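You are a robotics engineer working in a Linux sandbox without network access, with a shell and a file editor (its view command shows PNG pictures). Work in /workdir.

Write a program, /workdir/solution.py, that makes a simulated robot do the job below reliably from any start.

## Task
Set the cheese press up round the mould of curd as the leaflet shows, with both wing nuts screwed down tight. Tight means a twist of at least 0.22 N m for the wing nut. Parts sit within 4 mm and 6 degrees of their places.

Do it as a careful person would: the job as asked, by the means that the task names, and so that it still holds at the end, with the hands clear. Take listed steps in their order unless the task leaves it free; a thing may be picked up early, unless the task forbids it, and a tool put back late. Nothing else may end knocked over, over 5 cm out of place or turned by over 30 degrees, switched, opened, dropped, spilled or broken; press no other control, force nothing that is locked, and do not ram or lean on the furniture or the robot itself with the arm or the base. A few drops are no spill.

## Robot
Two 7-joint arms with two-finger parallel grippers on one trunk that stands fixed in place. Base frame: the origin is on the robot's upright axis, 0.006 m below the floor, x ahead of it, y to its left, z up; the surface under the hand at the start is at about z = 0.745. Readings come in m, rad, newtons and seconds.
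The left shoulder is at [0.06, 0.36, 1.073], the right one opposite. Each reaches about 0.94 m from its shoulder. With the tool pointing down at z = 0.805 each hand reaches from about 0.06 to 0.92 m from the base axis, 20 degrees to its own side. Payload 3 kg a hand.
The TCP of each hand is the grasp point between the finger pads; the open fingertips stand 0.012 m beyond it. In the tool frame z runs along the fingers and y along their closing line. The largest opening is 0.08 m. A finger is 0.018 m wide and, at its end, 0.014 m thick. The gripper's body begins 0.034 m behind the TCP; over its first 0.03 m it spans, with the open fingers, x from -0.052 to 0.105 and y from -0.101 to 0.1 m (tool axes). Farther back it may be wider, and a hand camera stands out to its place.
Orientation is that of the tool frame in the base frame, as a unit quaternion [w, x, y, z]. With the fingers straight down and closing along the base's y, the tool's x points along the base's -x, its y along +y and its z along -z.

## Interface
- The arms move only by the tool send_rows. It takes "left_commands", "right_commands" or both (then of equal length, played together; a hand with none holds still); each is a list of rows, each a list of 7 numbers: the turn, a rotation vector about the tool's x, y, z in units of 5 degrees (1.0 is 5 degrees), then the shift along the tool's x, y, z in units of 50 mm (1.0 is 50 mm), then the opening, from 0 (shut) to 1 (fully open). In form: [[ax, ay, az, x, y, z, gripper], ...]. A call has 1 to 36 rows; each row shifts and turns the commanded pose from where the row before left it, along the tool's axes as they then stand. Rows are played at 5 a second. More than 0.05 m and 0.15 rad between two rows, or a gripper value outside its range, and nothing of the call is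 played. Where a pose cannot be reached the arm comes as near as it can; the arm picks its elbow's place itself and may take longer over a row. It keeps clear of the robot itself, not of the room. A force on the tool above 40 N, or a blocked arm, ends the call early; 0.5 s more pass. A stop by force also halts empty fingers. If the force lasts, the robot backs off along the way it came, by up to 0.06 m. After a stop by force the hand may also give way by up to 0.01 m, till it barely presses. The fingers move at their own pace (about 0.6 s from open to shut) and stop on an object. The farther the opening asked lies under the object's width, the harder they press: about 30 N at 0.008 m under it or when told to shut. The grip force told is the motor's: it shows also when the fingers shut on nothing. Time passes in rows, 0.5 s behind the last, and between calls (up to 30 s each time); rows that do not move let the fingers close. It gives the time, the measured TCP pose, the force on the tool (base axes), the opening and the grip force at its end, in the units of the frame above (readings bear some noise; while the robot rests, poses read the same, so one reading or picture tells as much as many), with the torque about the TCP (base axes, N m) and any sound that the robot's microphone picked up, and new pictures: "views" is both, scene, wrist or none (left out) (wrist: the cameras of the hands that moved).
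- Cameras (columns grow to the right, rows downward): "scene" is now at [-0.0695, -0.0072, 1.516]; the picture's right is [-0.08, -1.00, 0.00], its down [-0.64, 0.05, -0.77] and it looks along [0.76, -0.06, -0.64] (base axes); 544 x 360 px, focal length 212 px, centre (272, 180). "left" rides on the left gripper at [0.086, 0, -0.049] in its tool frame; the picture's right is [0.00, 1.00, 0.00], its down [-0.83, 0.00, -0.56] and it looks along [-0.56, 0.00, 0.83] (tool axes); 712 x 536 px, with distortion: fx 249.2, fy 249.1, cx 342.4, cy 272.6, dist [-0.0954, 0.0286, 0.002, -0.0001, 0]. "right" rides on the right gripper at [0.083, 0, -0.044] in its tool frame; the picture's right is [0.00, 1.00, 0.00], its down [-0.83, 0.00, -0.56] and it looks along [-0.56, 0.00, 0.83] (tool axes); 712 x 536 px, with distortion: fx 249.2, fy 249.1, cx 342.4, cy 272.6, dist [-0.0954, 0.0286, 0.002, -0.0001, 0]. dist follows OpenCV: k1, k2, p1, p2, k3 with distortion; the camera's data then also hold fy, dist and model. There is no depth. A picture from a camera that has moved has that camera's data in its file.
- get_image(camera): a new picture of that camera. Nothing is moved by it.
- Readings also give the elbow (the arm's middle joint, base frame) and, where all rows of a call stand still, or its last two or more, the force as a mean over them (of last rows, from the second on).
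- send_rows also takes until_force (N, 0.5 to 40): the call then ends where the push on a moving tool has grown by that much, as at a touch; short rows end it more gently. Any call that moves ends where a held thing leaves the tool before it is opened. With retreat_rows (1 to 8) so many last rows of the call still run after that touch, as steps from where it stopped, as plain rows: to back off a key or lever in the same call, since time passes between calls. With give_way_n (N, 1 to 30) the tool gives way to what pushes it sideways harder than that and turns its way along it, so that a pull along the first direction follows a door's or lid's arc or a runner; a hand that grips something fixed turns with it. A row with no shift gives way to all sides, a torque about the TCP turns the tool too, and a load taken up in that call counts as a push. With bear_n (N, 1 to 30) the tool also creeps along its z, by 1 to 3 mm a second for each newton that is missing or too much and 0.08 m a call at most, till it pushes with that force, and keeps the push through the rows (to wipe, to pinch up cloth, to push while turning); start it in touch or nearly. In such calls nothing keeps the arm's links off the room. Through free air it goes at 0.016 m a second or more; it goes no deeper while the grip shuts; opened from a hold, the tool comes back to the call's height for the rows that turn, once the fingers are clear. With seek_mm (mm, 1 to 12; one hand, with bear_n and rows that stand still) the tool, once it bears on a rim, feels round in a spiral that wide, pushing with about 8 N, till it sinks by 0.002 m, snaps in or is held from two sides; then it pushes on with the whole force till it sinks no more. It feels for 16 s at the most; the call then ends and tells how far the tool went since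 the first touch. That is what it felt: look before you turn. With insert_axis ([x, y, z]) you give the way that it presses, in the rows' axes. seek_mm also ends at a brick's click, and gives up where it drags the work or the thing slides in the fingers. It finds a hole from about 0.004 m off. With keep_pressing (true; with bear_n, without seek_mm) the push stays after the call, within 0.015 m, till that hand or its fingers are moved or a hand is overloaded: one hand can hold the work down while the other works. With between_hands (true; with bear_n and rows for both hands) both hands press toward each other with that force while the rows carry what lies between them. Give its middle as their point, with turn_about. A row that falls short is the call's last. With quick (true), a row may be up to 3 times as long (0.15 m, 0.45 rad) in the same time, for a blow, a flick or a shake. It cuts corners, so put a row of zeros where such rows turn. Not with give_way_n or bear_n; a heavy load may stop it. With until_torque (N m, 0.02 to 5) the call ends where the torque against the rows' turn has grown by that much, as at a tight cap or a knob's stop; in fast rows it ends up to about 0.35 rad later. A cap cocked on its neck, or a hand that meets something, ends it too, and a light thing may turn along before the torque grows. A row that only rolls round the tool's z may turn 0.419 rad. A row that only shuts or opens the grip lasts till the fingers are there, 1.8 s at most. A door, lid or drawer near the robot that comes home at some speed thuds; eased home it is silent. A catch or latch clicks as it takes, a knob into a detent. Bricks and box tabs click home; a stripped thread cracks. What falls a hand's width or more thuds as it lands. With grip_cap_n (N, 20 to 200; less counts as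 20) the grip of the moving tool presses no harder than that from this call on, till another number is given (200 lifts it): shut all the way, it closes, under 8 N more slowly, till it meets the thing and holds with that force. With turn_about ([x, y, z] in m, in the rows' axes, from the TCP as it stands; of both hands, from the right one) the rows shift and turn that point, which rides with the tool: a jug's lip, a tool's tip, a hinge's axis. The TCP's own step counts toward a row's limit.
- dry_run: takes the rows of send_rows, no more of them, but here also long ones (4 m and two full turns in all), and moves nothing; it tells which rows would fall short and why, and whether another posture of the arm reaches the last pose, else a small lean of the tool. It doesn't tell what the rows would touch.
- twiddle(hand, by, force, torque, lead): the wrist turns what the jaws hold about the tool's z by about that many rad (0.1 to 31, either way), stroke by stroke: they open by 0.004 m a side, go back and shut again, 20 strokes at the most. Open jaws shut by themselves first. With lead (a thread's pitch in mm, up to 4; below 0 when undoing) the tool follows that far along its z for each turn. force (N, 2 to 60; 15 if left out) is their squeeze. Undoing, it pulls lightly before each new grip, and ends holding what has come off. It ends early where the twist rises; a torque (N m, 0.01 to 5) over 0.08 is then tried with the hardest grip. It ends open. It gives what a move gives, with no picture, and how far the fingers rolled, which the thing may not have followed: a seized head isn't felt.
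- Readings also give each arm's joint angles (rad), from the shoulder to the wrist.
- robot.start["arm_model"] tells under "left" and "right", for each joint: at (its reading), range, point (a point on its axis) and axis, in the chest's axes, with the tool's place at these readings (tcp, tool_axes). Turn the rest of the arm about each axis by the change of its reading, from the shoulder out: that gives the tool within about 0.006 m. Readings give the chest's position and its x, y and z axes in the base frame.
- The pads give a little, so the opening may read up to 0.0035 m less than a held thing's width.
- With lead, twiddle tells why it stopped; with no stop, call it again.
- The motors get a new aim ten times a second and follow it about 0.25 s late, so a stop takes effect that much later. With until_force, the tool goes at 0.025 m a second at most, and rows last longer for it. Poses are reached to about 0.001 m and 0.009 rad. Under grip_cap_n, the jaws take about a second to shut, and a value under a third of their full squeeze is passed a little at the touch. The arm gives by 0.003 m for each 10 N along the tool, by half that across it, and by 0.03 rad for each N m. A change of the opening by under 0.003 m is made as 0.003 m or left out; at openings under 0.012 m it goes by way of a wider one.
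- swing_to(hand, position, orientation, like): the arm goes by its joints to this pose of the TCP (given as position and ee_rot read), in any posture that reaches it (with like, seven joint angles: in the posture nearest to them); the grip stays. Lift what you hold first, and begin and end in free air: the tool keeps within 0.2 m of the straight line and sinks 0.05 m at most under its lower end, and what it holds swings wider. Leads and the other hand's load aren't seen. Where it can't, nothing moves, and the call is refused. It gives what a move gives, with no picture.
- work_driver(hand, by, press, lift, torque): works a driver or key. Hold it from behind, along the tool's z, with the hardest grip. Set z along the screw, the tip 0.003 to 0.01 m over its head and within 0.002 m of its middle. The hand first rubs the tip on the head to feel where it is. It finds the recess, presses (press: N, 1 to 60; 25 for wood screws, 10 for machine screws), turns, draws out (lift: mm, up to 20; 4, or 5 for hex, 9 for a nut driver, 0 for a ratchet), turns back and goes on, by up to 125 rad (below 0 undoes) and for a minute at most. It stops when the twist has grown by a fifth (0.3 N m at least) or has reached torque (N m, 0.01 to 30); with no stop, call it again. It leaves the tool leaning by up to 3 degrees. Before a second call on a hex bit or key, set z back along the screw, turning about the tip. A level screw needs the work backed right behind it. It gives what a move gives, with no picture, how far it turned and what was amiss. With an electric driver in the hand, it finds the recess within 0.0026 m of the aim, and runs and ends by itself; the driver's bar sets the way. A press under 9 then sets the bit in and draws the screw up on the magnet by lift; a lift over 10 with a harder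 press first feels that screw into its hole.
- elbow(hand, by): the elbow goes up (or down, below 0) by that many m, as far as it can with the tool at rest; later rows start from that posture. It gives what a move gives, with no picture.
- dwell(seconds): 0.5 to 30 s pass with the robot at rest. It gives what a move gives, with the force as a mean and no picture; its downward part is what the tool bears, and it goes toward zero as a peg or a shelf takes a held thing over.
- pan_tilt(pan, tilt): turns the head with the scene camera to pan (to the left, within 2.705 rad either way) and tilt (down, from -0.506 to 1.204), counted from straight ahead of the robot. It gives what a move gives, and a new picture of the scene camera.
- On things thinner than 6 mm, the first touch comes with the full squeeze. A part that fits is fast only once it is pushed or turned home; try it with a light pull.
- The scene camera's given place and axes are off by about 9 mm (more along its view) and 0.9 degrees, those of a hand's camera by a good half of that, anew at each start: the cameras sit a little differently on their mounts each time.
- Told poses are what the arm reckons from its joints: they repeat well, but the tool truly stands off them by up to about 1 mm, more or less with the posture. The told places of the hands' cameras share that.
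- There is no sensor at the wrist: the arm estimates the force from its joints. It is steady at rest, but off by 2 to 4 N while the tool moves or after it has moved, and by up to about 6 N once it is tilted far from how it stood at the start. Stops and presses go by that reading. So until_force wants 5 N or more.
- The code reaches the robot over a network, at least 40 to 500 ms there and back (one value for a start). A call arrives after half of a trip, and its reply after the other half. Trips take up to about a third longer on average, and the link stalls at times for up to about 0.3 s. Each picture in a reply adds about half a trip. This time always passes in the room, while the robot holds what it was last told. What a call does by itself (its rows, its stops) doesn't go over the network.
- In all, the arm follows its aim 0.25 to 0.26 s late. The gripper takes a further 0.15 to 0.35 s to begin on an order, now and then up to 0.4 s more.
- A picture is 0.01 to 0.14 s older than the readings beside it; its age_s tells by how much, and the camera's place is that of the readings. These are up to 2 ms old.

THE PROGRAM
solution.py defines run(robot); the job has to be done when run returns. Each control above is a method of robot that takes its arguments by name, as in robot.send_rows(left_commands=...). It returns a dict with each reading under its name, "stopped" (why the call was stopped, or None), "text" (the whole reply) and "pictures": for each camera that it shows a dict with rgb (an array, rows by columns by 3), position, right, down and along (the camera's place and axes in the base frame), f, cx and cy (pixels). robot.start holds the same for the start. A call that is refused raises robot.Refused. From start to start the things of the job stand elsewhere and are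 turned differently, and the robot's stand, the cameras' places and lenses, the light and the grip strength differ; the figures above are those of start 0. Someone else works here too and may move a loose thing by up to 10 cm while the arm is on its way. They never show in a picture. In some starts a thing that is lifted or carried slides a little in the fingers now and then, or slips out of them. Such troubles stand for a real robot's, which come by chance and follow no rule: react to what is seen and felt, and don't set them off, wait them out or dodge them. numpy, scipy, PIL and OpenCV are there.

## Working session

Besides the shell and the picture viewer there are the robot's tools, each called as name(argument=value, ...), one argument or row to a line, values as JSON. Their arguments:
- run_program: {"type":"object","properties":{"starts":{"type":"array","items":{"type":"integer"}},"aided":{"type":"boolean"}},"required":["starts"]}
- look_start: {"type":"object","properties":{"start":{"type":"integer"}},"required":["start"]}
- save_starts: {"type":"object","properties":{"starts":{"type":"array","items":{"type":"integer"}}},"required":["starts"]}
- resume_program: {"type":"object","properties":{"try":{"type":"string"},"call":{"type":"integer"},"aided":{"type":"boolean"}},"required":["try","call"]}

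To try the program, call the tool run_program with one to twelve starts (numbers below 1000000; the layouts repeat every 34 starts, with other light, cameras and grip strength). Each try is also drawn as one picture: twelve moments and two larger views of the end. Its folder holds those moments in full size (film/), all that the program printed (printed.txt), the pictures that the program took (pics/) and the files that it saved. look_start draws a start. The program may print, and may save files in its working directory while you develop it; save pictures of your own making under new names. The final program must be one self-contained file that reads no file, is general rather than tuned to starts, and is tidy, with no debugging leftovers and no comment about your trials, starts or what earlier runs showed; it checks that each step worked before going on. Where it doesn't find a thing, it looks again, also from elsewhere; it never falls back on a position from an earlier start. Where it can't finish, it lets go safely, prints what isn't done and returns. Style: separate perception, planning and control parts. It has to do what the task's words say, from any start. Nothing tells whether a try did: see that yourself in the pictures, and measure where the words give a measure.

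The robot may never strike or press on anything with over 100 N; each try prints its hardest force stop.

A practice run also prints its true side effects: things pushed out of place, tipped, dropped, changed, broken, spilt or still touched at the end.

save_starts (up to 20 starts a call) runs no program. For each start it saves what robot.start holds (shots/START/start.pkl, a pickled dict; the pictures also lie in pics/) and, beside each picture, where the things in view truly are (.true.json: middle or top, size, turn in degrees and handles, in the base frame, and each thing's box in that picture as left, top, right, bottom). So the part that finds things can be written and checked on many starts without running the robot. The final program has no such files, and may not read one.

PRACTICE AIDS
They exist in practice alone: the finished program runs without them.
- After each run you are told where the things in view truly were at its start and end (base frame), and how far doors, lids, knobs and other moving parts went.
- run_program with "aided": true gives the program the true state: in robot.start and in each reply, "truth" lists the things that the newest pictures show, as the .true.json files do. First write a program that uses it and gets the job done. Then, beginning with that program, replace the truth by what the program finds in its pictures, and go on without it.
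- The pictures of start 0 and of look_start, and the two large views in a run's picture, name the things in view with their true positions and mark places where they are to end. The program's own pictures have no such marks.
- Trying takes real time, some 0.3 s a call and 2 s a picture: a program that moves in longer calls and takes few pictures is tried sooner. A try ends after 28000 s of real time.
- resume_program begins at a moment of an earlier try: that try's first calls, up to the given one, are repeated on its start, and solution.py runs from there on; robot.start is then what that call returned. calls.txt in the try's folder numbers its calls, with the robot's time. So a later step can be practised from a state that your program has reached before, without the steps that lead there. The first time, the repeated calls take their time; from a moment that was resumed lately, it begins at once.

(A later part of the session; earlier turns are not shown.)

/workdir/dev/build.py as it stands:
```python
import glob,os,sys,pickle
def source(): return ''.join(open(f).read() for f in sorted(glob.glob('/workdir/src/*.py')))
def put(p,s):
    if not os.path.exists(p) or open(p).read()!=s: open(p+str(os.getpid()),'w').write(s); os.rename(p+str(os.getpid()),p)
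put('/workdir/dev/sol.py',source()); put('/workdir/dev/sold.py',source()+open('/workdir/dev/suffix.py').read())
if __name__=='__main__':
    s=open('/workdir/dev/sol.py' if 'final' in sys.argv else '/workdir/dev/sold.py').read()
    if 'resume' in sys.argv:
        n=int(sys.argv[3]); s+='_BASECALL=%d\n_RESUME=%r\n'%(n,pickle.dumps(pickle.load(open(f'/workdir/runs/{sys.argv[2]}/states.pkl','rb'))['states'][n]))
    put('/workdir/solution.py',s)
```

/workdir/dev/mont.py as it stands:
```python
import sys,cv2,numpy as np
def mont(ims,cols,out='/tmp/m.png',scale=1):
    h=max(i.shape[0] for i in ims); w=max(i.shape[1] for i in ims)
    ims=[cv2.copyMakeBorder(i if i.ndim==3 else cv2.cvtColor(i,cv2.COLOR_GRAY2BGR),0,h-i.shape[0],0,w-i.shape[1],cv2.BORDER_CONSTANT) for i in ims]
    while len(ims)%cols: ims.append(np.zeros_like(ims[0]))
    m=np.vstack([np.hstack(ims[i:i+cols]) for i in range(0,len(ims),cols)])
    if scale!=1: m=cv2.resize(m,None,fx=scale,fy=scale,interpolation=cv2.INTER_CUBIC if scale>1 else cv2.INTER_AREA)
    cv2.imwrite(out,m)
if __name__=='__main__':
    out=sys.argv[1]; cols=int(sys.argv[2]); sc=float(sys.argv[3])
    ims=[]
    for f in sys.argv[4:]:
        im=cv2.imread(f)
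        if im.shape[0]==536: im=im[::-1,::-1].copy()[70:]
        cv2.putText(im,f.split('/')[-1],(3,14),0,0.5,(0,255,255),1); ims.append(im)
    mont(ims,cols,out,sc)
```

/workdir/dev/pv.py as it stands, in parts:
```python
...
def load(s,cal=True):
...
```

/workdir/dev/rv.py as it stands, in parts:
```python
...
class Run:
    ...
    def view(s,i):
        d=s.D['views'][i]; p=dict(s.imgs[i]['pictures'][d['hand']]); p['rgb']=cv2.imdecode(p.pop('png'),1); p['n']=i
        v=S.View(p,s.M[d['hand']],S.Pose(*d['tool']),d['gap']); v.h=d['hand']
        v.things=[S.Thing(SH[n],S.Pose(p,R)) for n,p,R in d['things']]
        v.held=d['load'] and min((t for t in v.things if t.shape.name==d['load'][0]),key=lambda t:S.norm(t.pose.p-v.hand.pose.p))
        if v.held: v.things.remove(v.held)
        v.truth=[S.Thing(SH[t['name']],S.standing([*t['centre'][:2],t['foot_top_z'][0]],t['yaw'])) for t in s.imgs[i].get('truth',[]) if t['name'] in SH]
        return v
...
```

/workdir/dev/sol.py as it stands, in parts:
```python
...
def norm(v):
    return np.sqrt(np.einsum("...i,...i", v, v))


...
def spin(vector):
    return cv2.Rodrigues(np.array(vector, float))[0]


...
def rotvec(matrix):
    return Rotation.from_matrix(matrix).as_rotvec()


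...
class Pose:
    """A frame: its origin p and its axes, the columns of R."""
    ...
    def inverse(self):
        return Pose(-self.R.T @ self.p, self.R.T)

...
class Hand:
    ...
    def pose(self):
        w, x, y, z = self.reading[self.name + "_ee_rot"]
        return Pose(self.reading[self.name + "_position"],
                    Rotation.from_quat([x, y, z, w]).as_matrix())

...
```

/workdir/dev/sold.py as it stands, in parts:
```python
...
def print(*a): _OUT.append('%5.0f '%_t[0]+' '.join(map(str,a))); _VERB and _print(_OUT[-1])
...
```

View /tmp/m.png

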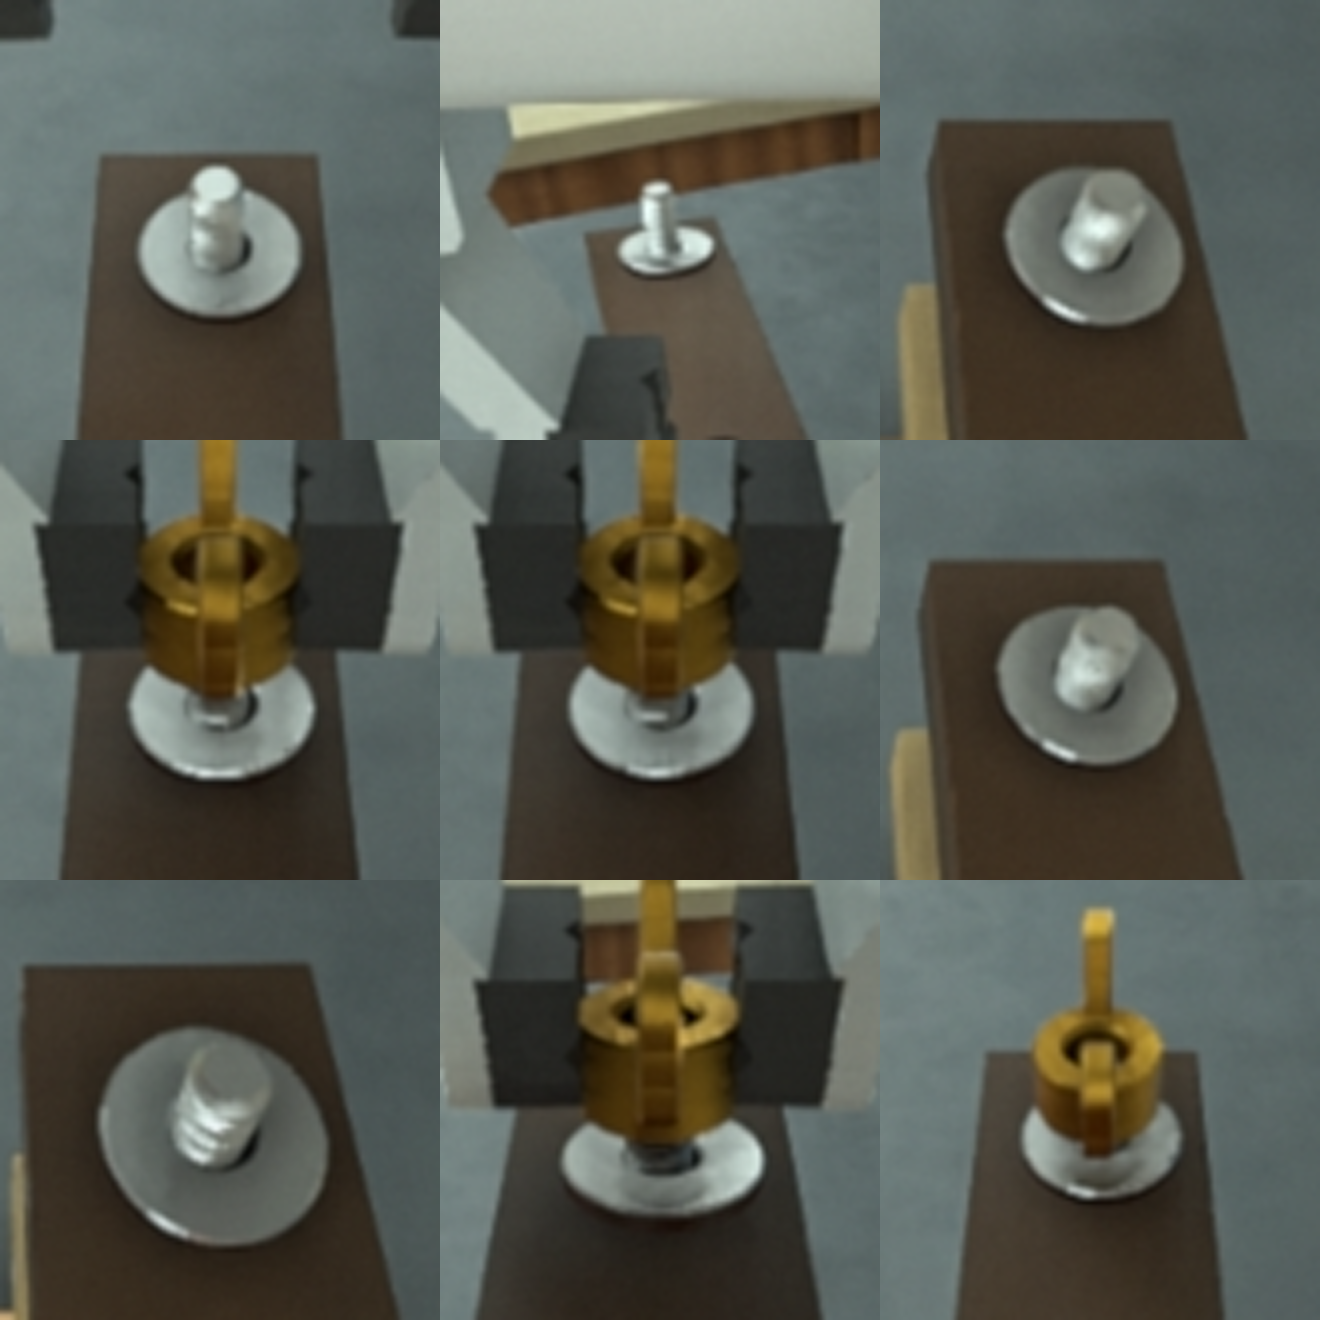

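```bash
cd /workdir/dev && W=200 ./lg 017_start0 688 795 | grep '^ *[0-9]' | head -60; python - <<'E'
from rv import *
R=Run('017_start0')
for i in (101,102,104,105,107,111,138,168):
    v=R.view(i)
    for t in R.imgs[i]['truth']:
        if t['name']=='wing nut' and S.norm(np.array(t['centre'])-v.hand.pose.p)<0.06: print(i,v.hand.pose.p*1000,{k:t[k] for k in t if k not in('name','box')})
E
```

```text
  688   measure wing nut [101] (-0.4 -0.4 0.0) -0.3° ev 0.95  T (0.4 -0.1 0.8) yaw 0.6
  694   homed (-0.4 0.2 0.2) [ 0.01  0.16 -0.02]
  695   shut 0.0162 30.3
  695   hold [102] (0.0 0.0 -0.0) -0.0° ev 0.88>0.88  T (0.2 0.0 1.0) yaw 0.1
  705   hold [103] (-4.6 0.0 2.8) -4.1° ev 0.50>0.68  T (0.7 5.1 -2.3) yaw -0.5
  707   hold [104] = ev 0.81>0.82  T (1.8 5.4 -2.5) yaw -0.5
  707   measure press base [103, 104] (0.8 -0.1 0.0) -0.3° ev 1.15  T (0.4 0.6 0.8) yaw 0.3
  711   homed (-0.1 -0.0 0.7) [ 0.26 -0.24 -0.1 ]
  713   hold [105] (0.0 0.0 0.1) 0.0° ev 1.00>1.01  T (1.8 4.3 -2.1) yaw -0.0 tilt 3
  713   entered False (0.0 0.6 -2.9) lean 0.7
  716   hold [106] (0.0 -0.0 0.0) 0.0° ev 0.79>0.80  T (0.7 4.1 -1.8) yaw -0.0 tilt 3
  718   homed (0.4 -0.4 0.1) [ 0.16  0.26 -0.02]
  721   touch (-0.1 0.3 4.1) [-1.0, 1.9, 0.9]
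  721   hold [107] (0.0 -0.0 0.2) -0.0° ev 0.76>0.77  T (0.6 4.0 -2.2) yaw -0.1 tilt 3
  721   entered False (-0.1 0.3 -3.0) lean 0.4
  723   hold [108] (-0.0 0.0 -0.1) -0.0° ev 0.97>0.98  T (1.5 4.3 -2.0) yaw 0.1 tilt 3
  725   hold [109] (0.0 0.0 -0.0) -0.0° ev 0.80>0.80  T (1.5 4.4 -2.0) yaw -0.1 tilt 4
  727   hold [110] (0.0 0.0 0.1) 0.0° ev 0.84>0.85  T (0.6 4.2 -1.9) yaw -0.4 tilt 4
  727   measure press base [109, 110] (-0.2 0.3 0.0) -0.0° ev 1.16  T (0.2 0.8 0.8) yaw 0.3
  731   homed (0.2 0.2 -1.2) [-0.08  0.24  0.1 ]
  734   touch (0.5 -0.3 5.2) [1.6, 0.4, 2.9]
  734   hold [111] (0.0 0.0 -0.0) -0.0° ev 0.94>0.94  T (1.4 4.0 -2.2) yaw -0.3 tilt 4
  734   entered False (0.7 -0.8 -3.0) lean 0.1
  736   hold [112] (0.0 -0.0 -0.0) -0.0° ev 0.83>0.83  T (1.0 4.9 -1.9) yaw -0.5 tilt 4
  739   homed (0.4 -0.2 -0.3) [ 0.04 -0.27  0.11]
  741   touch (0.3 -0.5 4.1) [1.3, 0.0, 1.7]
  741   hold [113] (-0.0 0.0 -0.2) -0.0° ev 0.97>0.99  T (1.0 3.8 -2.2) yaw -0.4 tilt 3
  741   entered False (1.3 0.1 -3.0) lean 0.3
  744   hold [114] (0.0 -0.0 0.1) -0.0° ev 0.78>0.79  T (0.7 4.1 -2.1) yaw -0.4 tilt 3
  746   hold [115] (-0.0 0.0 -0.1) -0.0° ev 0.96>0.96  T (1.3 4.2 -2.1) yaw 0.2 tilt 4
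  748   hold [116] (0.0 -0.0 0.2) 0.0° ev 0.89>0.92  T (0.6 4.9 -1.7) yaw 0.2 tilt 4
  748   measure press base [115, 116] (-0.1 -0.1 0.0) -0.0° ev 1.15  T (0.1 0.7 0.8) yaw 0.3
  752   homed (0.0 0.0 0.2) [-0.14  0.14  0.01]
  754   touch (-0.3 -0.4 3.9) [1.2, -1.0, 0.6]
  754   hold [117] (0.0 0.0 -0.0) -0.0° ev 0.88>0.88  T (1.3 4.1 -2.1) yaw 0.2 tilt 3
  754   entered False (-1.3 -0.5 -2.9) lean 0.1
  756   hold [118] (0.0 -0.0 0.0) -0.0° ev 0.80>0.80  T (0.5 4.7 -2.2) yaw 0.2 tilt 3
  759   homed (0.0 -0.3 0.2) [-0.14  0.14  0.  ]
  762   touch (-0.1 0.4 3.7) [1.5, -1.3, 1.1]
  762   hold [119] (-0.0 0.0 -0.1) -0.0° ev 0.79>0.80  T (1.5 4.1 -2.2) yaw 0.2 tilt 3
  762   entered False (0.8 -0.5 -3.0) lean 0.1
  764   hold [120] (0.0 0.0 -0.0) -0.0° ev 0.88>0.88  T (0.6 4.2 -1.9) yaw 0.2 tilt 3
  766   hold [121] (0.0 0.0 0.1) 0.0° ev 0.88>0.89  T (1.1 3.9 -1.9) yaw 0.2 tilt 3
  769   hold [122] (-0.0 0.0 -0.1) -0.0° ev 0.97>0.98  T (1.2 3.8 -2.5) yaw 0.2 tilt 3
  769   measure press base [121, 122] (0.1 -0.0 0.0) -0.0° ev 1.14  T (0.1 0.7 0.8) yaw 0.2
  773   homed (0.8 0.8 -0.3) [-0.46  0.02  0.05]
  776   touch (-0.3 -0.3 4.5) [2.3, -0.3, 2.4]
  776   hold [123] (0.0 -0.0 0.1) 0.0° ev 0.93>0.96  T (0.9 4.1 -2.1) yaw 0.2 tilt 3
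  776   entered False (0.2 1.5 -2.9) lean 0.5
  778   hold [124] (0.0 -0.0 0.2) 0.0° ev 0.85>0.90  T (1.4 3.7 -1.3) yaw 0.2 tilt 3
  781   homed (0.4 0.1 -0.1) [ 0.01 -0.04 -0.  ]
  783   hold [125] (-0.0 -0.0 -0.1) -0.0° ev 0.94>0.94  T (1.2 4.7 -2.3) yaw 0.2 tilt 3
  783   entered True (-0.4 -0.9 -3.1) lean 0.3
  785   hold [126] (0.0 -0.0 -0.0) -0.0° ev 0.94>0.94  T (1.4 3.9 -2.4) yaw 0.2 tilt 2
  787   hold [127] (-0.0 -0.0 -0.2) -0.0° ev 0.87>0.88  T (0.9 4.3 -2.7) yaw 0.1
  790   hold [128] (-0.0 -0.0 -0.1) -0.0° ev 0.83>0.82  T (1.8 4.4 -2.6) yaw 0.1
  792   lowered False (-0.2 -0.2 3.7)
  794   hold [129] (-0.0 0.0 -0.2) -0.0° ev 0.82>0.80  T (1.0 3.8 -2.7) yaw 0.1 tilt 1
  794 SETBACK the wing nut won't go home
101 [ 616.5 -365.1  812.6] {'centre': [0.616, -0.365, 0.764], 'size': [0.039, 0.017, 0.022], 'yaw': -95.0, 'tilt': 0, 'foot_top_z': [0.753, 0.775]}
102 [ 616.3 -364.8  768.7] {'centre': [0.616, -0.365, 0.764], 'size': [0.039, 0.017, 0.022], 'yaw': -95.0, 'tilt': 0, 'foot_top_z': [0.753, 0.776]}
104 [ 742.4  -10.6 1025.1] {'centre': [0.742, -0.011, 1.021], 'size': [0.039, 0.017, 0.022], 'yaw': -104.0, 'tilt': 0, 'foot_top_z': [1.01, 1.032]}
105 [ 742.6  -14.6 1006.9] {'centre': [0.742, -0.015, 1.003], 'size': [0.039, 0.017, 0.022], 'yaw': -105.0, 'tilt': 3, 'foot_top_z': [0.991, 1.015]}
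107 [ 742.7  -14.8 1007. ] {'centre': [0.743, -0.015, 1.003], 'size': [0.039, 0.017, 0.022], 'yaw': -105.0, 'tilt': 3, 'foot_top_z': [0.991, 1.015]}
111 [ 743.5  -15.7 1007. ] {'centre': [0.743, -0.016, 1.003], 'size': [0.039, 0.017, 0.022], 'yaw': -104.0, 'tilt': 4, 'foot_top_z': [0.991, 1.015]}
138 [ 742.9  -14.2 1006.1] {'centre': [0.743, -0.014, 1.003], 'size': [0.039, 0.017, 0.022], 'yaw': -105.0, 'tilt': 4, 'foot_top_z': [0.991, 1.015]}
168 [743.  -12.6 998.9] {'centre': [0.743, -0.012, 0.995], 'size': [0.039, 0.017, 0.022], 'yaw': 75.0, 'tilt': 0, 'foot_top_z': [0.984, 1.006]}
```

```bash
cd /workdir/dev && W=260 ./lg 017_start4 | grep -v 'homed' | awk '/== install top bar/{f=1} f' | head -70; cat > slides.py <<'E'
import pickle,glob,sys,numpy as np
from scipy.spatial.transform import Rotation as Ro
np.set_printoptions(precision=1,suppress=True)
for d in sorted(glob.glob('/workdir/runs/*'))[int(sys.argv[1]):]:
    try: L=pickle.load(open(d+'/log.pkl','rb')); D=pickle.load(open(d+'/states.pkl','rb'))['views']
    except Exception: continue
    I=[r for n,k,r in L if n=='get_image']; last=None
    for i,(v,r) in enumerate(zip(D,I)):
        if not v['load']: last=None; continue
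        c=[t for t in r.get('truth',[]) if t['name']==v['load'][0]]
        if not c: continue
        p,R=v['tool']; t=min(c,key=lambda t:np.linalg.norm(t['centre']-p)); q=(np.array(t['centre'])-p)@R*1000
        if last is None:
            c0=[t for t in I[i-1].get('truth',[]) if t['name']==v['load'][0]]
            p0,R0=D[i-1]['tool']
            if c0: t0=min(c0,key=lambda t:np.linalg.norm(t['centre']-p0)); last=((np.array(t0['centre'])-p0)@R0*1000,t0['tilt'])
        if last is not None and (np.linalg.norm(q-last[0])>1.8 or abs(t['tilt']-last[1])>2): print(d[-10:],i,v['load'][0],q-last[0],last[1],t['tilt'],'down',-R[2])
        last=q,t['tilt']
E
python slides.py 0
```

```text
  428 == install top bar 0 call 236
  428  slide top bar R at -79 (-16.9 -56.4 0.0) turn -21 cost 0.7 lean 21
  447   shut 0.0 22.0
  452   measure top bar [66] (-0.9 0.3 0.0) 0.0° ev 0.69  T (-0.9 -0.0 0.6) yaw -0.3
  454   measure top bar [67] (0.3 -0.3 0.0) -0.0° ev 0.89  T (-0.6 -0.3 0.6) yaw -0.4
  459   touch (0.5 -0.4 8.3) [-1.1, 0.8, 0.4]
  464   measure top bar [68] (-0.2 0.3 0.0) -0.5° ev 0.80  T (-0.0 0.5 0.6) yaw 0.1
  464  take R (-0.025, 0) lean 0 cost 1.5 twist 86
  472   measure top bar [69] (0.1 -0.3 0.0) 0.0° ev 0.88  T (0.0 0.2 0.6) yaw 0.1
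  474   measure top bar [70] (0.1 0.2 0.0) -0.0° ev 0.92  T (0.1 0.4 0.6) yaw 0.1
  482   shut 0.0356 28.3
  482   hold [71] (0.1 0.0 -0.0) -0.0° ev 0.78>0.79  T (0.4 0.2 0.6) yaw 0.2
  491   hold [72] (-0.1 -0.3 -1.0) 0.1° ev 0.71>0.92  T (0.1 0.3 0.5) yaw -0.1
  494   hold [73] (-0.2 0.0 0.3) -0.1° ev 0.89>0.97  T (0.3 -0.4 0.6) yaw 0.4
  496   hold [74] (0.3 0.0 1.0) 0.2° ev 0.75>0.94  T (-0.0 0.0 0.5) yaw 0.4
  496 SETBACK the press base is not where it was expected
  508   touch (0.8 -0.7 9.4) [-0.4, 0.6, 1.0]
  525   relocate press base True (0.2 -0.2 0.0) -0°  T (1.0 -0.4 0.6) yaw -0.1 tilt 0
  540   relocate top bar True (-0.9 -0.2 0.0) 0°  T (-0.2 -0.8 0.6) yaw 0.3 tilt 0
  540 == install top bar 0 call 286
  540  take R (-0.025, 0) lean 0 cost 0.8 twist 90
  546   measure top bar [81] (-0.0 0.7 0.0) -0.0° ev 0.91  T (-0.3 -0.1 0.6) yaw 0.3
  548   measure top bar [82] (-0.2 -0.2 0.0) 0.0° ev 0.90  T (-0.4 -0.4 0.6) yaw 0.3
  556   shut 0.0356 28.0
  556   hold [83] (0.0 0.0 -0.0) 0.0° ev 0.75>0.75  T (-0.2 -0.4 0.7) yaw -0.2
  567   hold [84] (0.2 0.0 -0.3) 0.0° ev 0.89>0.94  T (0.3 0.2 0.8) yaw 0.3
  569   hold [85] (-0.3 -0.2 0.1) -0.0° ev 0.84>1.00  T (-0.3 0.1 0.5) yaw 0.3
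  572   hold [86] (0.4 0.2 0.6) 0.0° ev 0.69>0.97  T (-0.2 0.3 0.4) yaw 0.3
  572 SETBACK the press base is not where it was expected
  584   touch (0.1 -0.6 9.7) [-1.6, -0.4, -0.8]
  599   relocate wing nut True (-185.7 484.5 0.0) 34°  T (-185.2 484.0 0.6) yaw 34.1 tilt 0
  599   relocate press base True (-0.3 0.3 -0.0) -0°  T (0.8 -0.1 0.6) yaw -0.2 tilt 0
  617   relocate top bar True (0.1 -0.2 0.0) -0°  T (0.2 -0.7 0.6) 
  617 == install top bar 0 call 324
  617  take R (-0.025, 0) lean 0 cost 0.8 twist 90
  622   measure top bar [93] (-0.3 0.6 0.0) -0.0° ev 0.92  T (-0.1 -0.2 0.6) 
  624   measure top bar [94] (0.3 -0.3 0.0) -0.0° ev 0.93  T (0.2 -0.4 0.6) 
  632   shut 0.0356 27.7
  632   hold [95] (0.1 0.0 0.0) -0.0° ev 0.81>0.82  T (-0.1 -0.6 0.7) yaw -0.3
  642   hold [96] (-0.0 -0.4 0.2) -0.1° ev 0.79>0.92  T (0.7 -0.3 0.4) yaw -0.4
  645   hold [97] (0.1 0.3 -0.4) 0.0° ev 0.97>0.98  T (-0.1 -0.5 0.1) yaw 0.1
  647   hold [98] (0.5 -0.1 0.5) 0.0° ev 0.73>0.94  T (-0.1 -0.1 0.5) yaw 0.1
  647 SETBACK the press base is not where it was expected
  660   touch (0.6 0.3 9.7) [0.4, 0.1, 0.1]
  676   relocate press base True (0.1 -0.4 0.0) 0°  T (0.9 -0.5 0.6) yaw 0.2 tilt 0
  692   relocate top bar True (-0.3 0.1 -0.0) 0°  T (0.4 0.4 0.6) yaw 0.1 tilt 0
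  692 == install top bar 0 call 362
  692  take R (-0.025, 0) lean 0 cost 0.8 twist 90
  698   measure top bar [105] (-0.5 0.3 0.0) -0.1° ev 0.92  T (-0.2 0.7 0.6) 
  700   measure top bar [106] (0.2 -0.1 0.0) 0.0° ev 0.91  T (0.1 0.6 0.6) yaw 0.1
  708   shut 0.0356 28.1
  708   hold [107] (0.2 -0.0 0.0) 0.0° ev 0.77>0.78  T (-0.6 -0.5 -0.4) yaw 0.3
  714    # send_rows ['stopped in row 9 (right hand): the held thing left the tool; the commanded pose is now the measured one']
  714 SETBACK the top bar has left the fingers
  714 real 919 s, cpu 100 s
013_start1 59 pressure bar [ 0.2 -0.1 -4.5] 0 3 down [-0.  0.  1.]
013_start1 60 pressure bar [ 0.4  0.8 -5.4] 3 5 down [-0.1 -0.   1. ]
013_start1 61 pressure bar [-0.  -0.2  0.9] 5 0 down [-0.1  0.   1. ]
013_start1 62 pressure bar [ 1.1  0.7 -4.9] 0 5 down [-0.2  0.   1. ]
013_start1 63 pressure bar [-0.6 -0.7 -0. ] 5 0 down [-0.2  0.   1. ]
013_start1 78 pressure bar [-1.9 -0.2 -0.8] 0 0 down [ 0. -0.  1.]
013_start2 45 pressure bar [ 0.7 -0.2 -6. ] 0 6 down [ 0. -0.  1.]
013_start2 46 pressure bar [-0.4  0.2  5.2] 6 6 down [-0.1 -0.   1. ]
013_start2 47 pressure bar [2.7 0.7 8.2] 6 9 down [0. 0. 1.]
013_start2 48 pressure bar [ 2.6 -0.4  5.3] 9 9 down [ 0.2 -0.   1. ]
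013_start2 49 pressure bar [4.2 0.  6.2] 9 8 down [0.3 0.  1. ]
013_start3 48 pressure bar [ 0.5  0.7 -5.7] 0 6 down [ 0. -0.  1.]
013_start3 49 pressure bar [ 0.  -0.7 -4.4] 6 6 down [-0.1 -0.   1. ]
015_start0 60 press spring [-0.1  0.1 -0.3] 0 7 down [-0.1  0.   1. ]
015_start0 112 steel washer [-0.1 -0.   0.2] 2 7 down [-0.1  0.   1. ]
015_start0 116 steel washer [ 0.1  0.1 -0.5] 6 3 down [-0.1  0.   1. ]
015_start0 124 steel washer [ 0.6  0.5 -0.1] 3 7 down [-0.2 -0.   1. ]
015_start0 147 steel washer [-0.   0.3 -0.1] 0 38 down [-0.  0.  1.]
015_start0 167 steel washer [ 1.1 -0.5 -0. ] 179 176 down [-0.1 -0.   1. ]
015_start0 212 wing nut [-1.6  0.1  1.3] 0 0 down [0. 0. 1.]
015_start2 83 top bar [ 0.1  0.8 -1.9] 0 3 down [0.2 0.  1. ]
015_start2 85 top bar [-0.8 -0.3 -2.1] 3 4 down [0.1 0.  1. ]
015_start2 87 top bar [-0.2  0.6 -0.3] 3 0 down [ 0.1 -0.   1. ]
015_start2 107 top bar [ 1.4 -0.5 -1.1] 1 1 down [ 0. -0.  1.]
015_start5 16 whey tray [ 0.2 -0.1  4.8] 0 0 down [ 0. -0.  1.]
017_start0 67 press spring [0.1 0.1 0.2] 0 20 down [ 0.6 -0.   0.8]
017_start0 68 press spring [-0.9 -0.1  0.1] 20 23 down [ 0.6 -0.   0.8]
017_start0 69 press spring [-1.1  0.   0.3] 23 27 down [ 0.6 -0.   0.8]
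017_start0 70 press spring [-0.6  0.4 -0.9] 27 7 down [0.3 0.  1. ]
017_start0 105 wing nut [-0.2  0.2 -0.2] 0 3 down [-0.1  0.   1. ]
017_start0 138 wing nut [-0.7 -0.3  0.1] 0 4 down [-0.1 -0.   1. ]
017_start2 105 wing nut [ 0.2 -0.6  0. ] 0 3 down [0.1 0.  1. ]
017_start2 111 wing nut [-0.1  0.4 -0.5] 2 9 down [0.2 0.  1. ]
017_start4 23 cheese mould [0.2 1.1 6.8] 0 1 down [ 0. -0.  1.]
```

```bash
cd /workdir/dev && for s in 0 2 4; do echo "-- $s"; W=150 ./lg 017_start$s 0 680| grep '==\|take\|False\|SETBACK\|slide\|relocate' | grep -v '^ *File\|\^' | awk '/== install (wing nut|steel washer 0)/{exit} {print}' | sed 's/== install//; s/call.*//' | paste -sd' ' | tr -s ' ' | cut -c1-1500; done; W=150 ./lg 017_start0 | awk '/== install press spring -/{f=1} /== install top/{f=0} f' | grep -v homed | tail -32
```

```text
-- 0
 79 whey tray 0 79 take R (0, 0.06) lean 0 cost 0.0 twist 90 122 cheese mould 0 122 take L (0, -0.0435) lean 0 cost 0.0 twist -60 168 follower disc 0 168 take L (0.0, 0.0) lean 45 cost 4.0 twist 75 224 pusher block 0 224 take L (0.0, 0.0) lean -15 cost 3.0 twist -45 271 pressure bar 0 271 slide pressure bar L at 80 (-3.8 90.2 0.0) turn 8 cost 2.9 lean 38 318 slide pressure bar L at 73 (-118.2 108.5 0.0) turn 58 cost 1.9 lean 25 359 take R (-0.047, 0) lean 0 cost 3.2 twist -36 413 press spring -0.088 413 take R (0.0, 0.0) lean 0 cost 2.7 twist 45 459 press spring 0.088 459 take R (0.0, 0.0) lean -15 cost 2.7 twist 45 508 lowered False (-0.2 -0.3 32.2) 529 top bar 0 529 slide top bar R at -74 (-14.3 -56.8 0.0) turn -6 cost 0.5 lean 5 558 take R (-0.05, 0) lean -10 cost 1.9 twist 80 600 steel washer -0.088 600 take R (0.0, 0.0) lean 0 cost 0.6 twist -0
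-- 2
 74 whey tray 0 74 take L (0, -0.06) lean 0 cost 0.1 twist -45 112 cheese mould 0 112 take L (0, -0.0435) lean 0 cost 0.2 twist -120 150 follower disc 0 150 take L (0.0, 0.0) lean 0 cost 0.3 twist -45 192 pusher block 0 192 take L (0.0, 0.0) lean 0 cost 0.2 twist -45 234 pressure bar 0 234 slide pressure bar L at 85 (-4.7 179.9 0.0) turn 0 cost 1.5 lean 43 264 take L (-0.047, 0) lean 0 cost 3.1 twist -89 309 press spring -0.088 309 take R (0.0, 0.0) lean 0 cost 2.1 twist 60 354 press spring 0.088 354 take R (0.0, 0.0) lean -15 cost 2.8 twist 60 391 top bar 0 391 slide top bar R at -92 (-24.1 -74.2 0.0) turn -21 cost 0.8 lean 15 420 take R (-0.05, 0) lean -10 cost 2.2 twist 78 458 steel washer -0.088 458 take R (0.0, 0.0) lean 0 cost 0.6 twist -0 492 entered False (-0.0 0.7 0.6) lean 0.5
-- 4
 77 whey tray 0 77 take L (0, -0.06) lean 0 cost 0.0 twist -60 120 cheese mould 0 120 take L (0, -0.0435) lean 0 cost 0.2 twist -120 164 follower disc 0 164 take L (0.0, 0.0) lean 0 cost 0.3 twist -45 210 pusher block 0 210 take L (0.0, 0.0) lean 0 cost 0.1 twist -45 254 pressure bar 0 254 slide pressure bar L at 78 (1.1 118.3 0.0) turn 6 cost 1.0 lean 31 285 take L (-0.047, 0) lean 0 cost 3.6 twist -92 333 press spring -0.088 333 take R (0.0, 0.0) lean 15 cost 2.8 twist 60 383 press spring 0.088 383 take R (0.0, 0.0) lean 0 cost 2.1 twist 60 428 top bar 0 428 slide top bar R at -79 (-16.9 -56.4 0.0) turn -21 cost 0.7 lean 21 464 take R (-0.025, 0) lean 0 cost 1.5 twist 86 496 SETBACK the press base is not where it was expected 525 relocate press base True (0.2 -0.2 0.0) -0° T (1.0 -0.4 0.6) yaw -0.1 tilt 0 540 relocate top bar True (-0.9 -0.2 0.0) 0° T (-0.2 -0.8 0.6) yaw 0.3 tilt 0 540 top bar 0 540 take R (-0.025, 0) lean 0 cost 0.8 twist 90 572 SETBACK the press base is not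 where it was expected 599 relocate wing nut True (-185.7 484.5 0.0) 34° T (-185.2 484.0 0.6) yaw 34.1 tilt 0 599 relocate press base True (-0.3 0.3 -0.0) -0° T (0.8 -0.1 0.6) yaw -0.2 tilt 0 617 relocate top bar True (0.1 -0.2 0.0) -0° T (0.2 -0.7 0.6) 617 top bar 0 617 take R (-0.025, 0) lean 0 cost 0.8 twist 90 647 SETBACK the press base is not where it was expected 676 relocate press base True (0.1 -0.4 0.0) 0° T (0.9 -0.5 0.6) yaw 0.2 tilt 0
  441   hold [58] (-0.0 0.0 -0.3) -0.0° ev 0.97>0.98  T (-0.4 -1.1 1.0) 
  443   hold [59] (0.0 0.0 0.2) 0.0° ev 0.93>0.93  T (-0.1 -0.3 0.8) 
  443   measure press base [58, 59] (0.7 0.3 0.0) -0.1° ev 1.11  T (0.5 0.8 0.8) yaw 0.4
  450   hold [60] (-0.0 0.0 -0.3) -0.0° ev 0.97>0.98  T (-0.1 -1.2 1.1) yaw 0.0 tilt 1
  450   entered True (0.3 0.0 -8.6) lean 0.5
  455   lowered True (1.4 0.1 0.3)
  459   measure press spring [61] (-0.2 -0.1 0.0) -0.0° ev 1.11  T (-0.2 -1.2 1.8) yaw 0.0 tilt 1
  459 == install press spring 0.088 call 225
  459  take R (0.0, 0.0) lean -15 cost 2.7 twist 45
  465   measure press spring [62] (0.8 -0.2 0.0) -0.0° ev 1.19  T (0.7 -0.2 0.8) 
  469   measure press spring [63] (-0.1 -0.2 0.0) 0.0° ev 1.15  T (0.6 -0.4 0.8) 
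  477   shut 0.0185 30.2
  477   hold [64] (-0.4 -0.0 -0.0) -0.0° ev 0.92>0.92  T (0.6 0.2 1.1) 
  486   hold [65] (0.0 -0.0 0.1) 0.0° ev 0.88>0.87  T (0.3 0.4 0.6) 
  488   hold [66] (-4.9 0.0 7.2) 20.2° ev 0.84>1.02  T (-0.2 0.5 -4.0) 
  488   measure press base [65, 66] (-0.5 -0.5 0.0) 0.1° ev 1.05  T (0.1 0.4 0.8) yaw 0.5
  495   hold [67] (-0.0 0.0 -0.1) -0.0° ev 0.92>0.91  T (3.9 7.4 0.8) yaw 0.0 tilt 20
  495   entered True (-0.0 0.4 -9.0) lean 0.4
  498   touch (0.5 1.3 55.0) [2.9, 2.4, 2.3]
  498   hold [68] (0.0 0.0 0.2) 0.0° ev 0.71>0.75  T (3.5 7.0 1.2) yaw 0.0 tilt 23
  501   touch (0.3 -1.0 55.4) [2.0, 3.2, 1.0]
  501   hold [69] (3.4 0.0 -7.4) -19.2° ev 0.72>0.99  T (2.8 5.7 6.1) yaw 0.0 tilt 27
  506   touch (0.3 1.0 29.6) [1.3, 1.1, 0.7]
  506   hold [70] (-0.0 -0.0 0.0) -0.0° ev 0.71>0.71  T (-0.1 -0.6 2.0) yaw 0.0 tilt 7
  508   lowered False (-0.2 -0.3 32.2)
  511   hold [71] (-0.0 0.0 -0.0) -0.0° ev 1.00>0.99  T (-0.6 -0.2 1.8) yaw 0.0 tilt 7
  516   hold [72] (-0.0 0.0 -0.1) -0.0° ev 0.97>0.97  T (0.2 0.4 1.6) yaw 0.0 tilt 7
  516   entered True (-0.7 0.4 -9.3) lean 0.4
  521   touch (-0.2 0.0 26.2) [1.7, 0.6, 1.0]
  521   hold [73] (0.0 -0.0 0.3) 0.0° ev 0.64>0.67  T (0.0 0.5 2.3) yaw 0.0 tilt 7
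  525   lowered True (0.2 -0.0 0.3)
  529   measure press spring [74] (0.7 1.0 0.0) -0.0° ev 1.04  T (-0.2 -1.0 0.9) 
```

```bash
cd /workdir/dev && python - <<'E'
from rv import *
R=Run('017_start0')
P=[]
for i in range(56,112):
    d=R.D['views'][i]; p=R.imgs[i]['pictures'][d['hand']]
    if d['hand']!='right': continue
    ax=np.array([p['right'],p['down'],p['along']]).T; told=S.Pose(p['position'],S.spin(S.rotvec(ax))); q=S.Pose(*d['tool']).inverse()@told; P.append((i,q))
m=S.Pose(np.mean([q.p for _,q in P],0),S.Rotation.from_matrix([q.R for _,q in P]).mean().as_matrix())
E=np.array([np.r_[(q@m.inverse()).p*1000,np.degrees(S.rotvec(q.R@m.R.T))] for i,q in P])
for (i,q),e in list(zip(P,E))[::4]: print(i,e)
print(E.std(0),abs(E).max(0))
print({k:v for k,v in p.items() if k!='png'}); print(R.imgs[i].keys())
k=[r for n,k,r in R.L if n=='send_rows'][300]; print(k['text'])
E
```

```text
56 [ 0.07 -0.03  0.25 -0.04  0.05  0.03]
60 [-0.18  0.08 -0.24 -0.02  0.04 -0.09]
64 [ 0.12 -0.05  0.12 -0.04 -0.07  0.02]
68 [ 0.04  0.08  0.21  0.05 -0.05  0.06]
72 [-0.18  0.08 -0.3  -0.    0.03  0.02]
76 [ 0.06  0.18 -0.32  0.13  0.02  0.06]
80 [-0.23 -0.02  0.21  0.03 -0.01 -0.06]
84 [-0.15 -0.    0.05 -0.03 -0.11 -0.04]
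88 [-0.12 -0.1   0.41 -0.08 -0.    0.04]
92 [-0.26  0.26 -0.11  0.01 -0.04  0.03]
96 [-0.08  0.34 -0.13 -0.06 -0.02  0.03]
100 [ 0.14 -0.17 -0.02 -0.07  0.07  0.07]
104 [ 0.29 -0.15  0.1   0.01  0.08 -0.02]
108 [ 0.2   0.03 -0.28  0.05 -0.06  0.09]
[0.24 0.21 0.27 0.06 0.06 0.07] [0.71 0.56 0.89 0.16 0.17 0.21]
{'position': array([ 0.72, -0.09,  1.06]), 'right': array([-0.97,  0.25,  0.  ]), 'down': array([0.22, 0.84, 0.5 ]), 'along': array([ 0.12,  0.49, -0.87]), 'f': 249.2, 'cx': 342.4, 'cy': 272.6, 'fy': 249.1, 'dist': array([-0.1 ,  0.03,  0.  , -0.  ,  0.  ]), 'model': 'radial', 'age_s': 0.102}
dict_keys(['stopped', 'text', 'taken', 'truth', 'pictures'])
time_s: 745.6
left_position: [0.5005, 0.3446, 1.1]
left_ee_rot: [0.001, 0.176, 0.984, -0.003]
left_wrist_force: [-0.4, -1.5, 0.3]
left_ft_torque: [0.28, -0.1, 0.02]
left_gripper_width: 0.0
left_gripper_force: 22.1
left_joint angles: [0.555, -0.393, -0.475, 2.361, -0.187, 1.138, -0.164]
left_elbow: [0.0349, 0.4199, 1.3931]
right_position: [0.7123, 0.0245, 1.0429]
right_ee_rot: [-0.029, -0.61, 0.792, -0.022]
right_wrist_force: [1.0, 0.2, -1.7]
right_ft_torque: [-0.21, -0.05, 0.07]
right_gripper_width: 0.0162
right_gripper_force: 29.8
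right_joint angles: [0.26, 0.899, 0.593, 0.866, -0.497, 1.539, -0.607]
right_elbow: [0.328, -0.241, 1.2162]
right joints allow a turn about the tool's z of: [2.793, -3.142]
chest position: [0.0001, -0.0001, 1.0731]
chest axes: [[1.0, 0.0, -0.0001], [0.0, 1.0, 0.0001], [0.0001, -0.0001, 1.0]]
head pan, tilt: [-0.077, 0.698]
```

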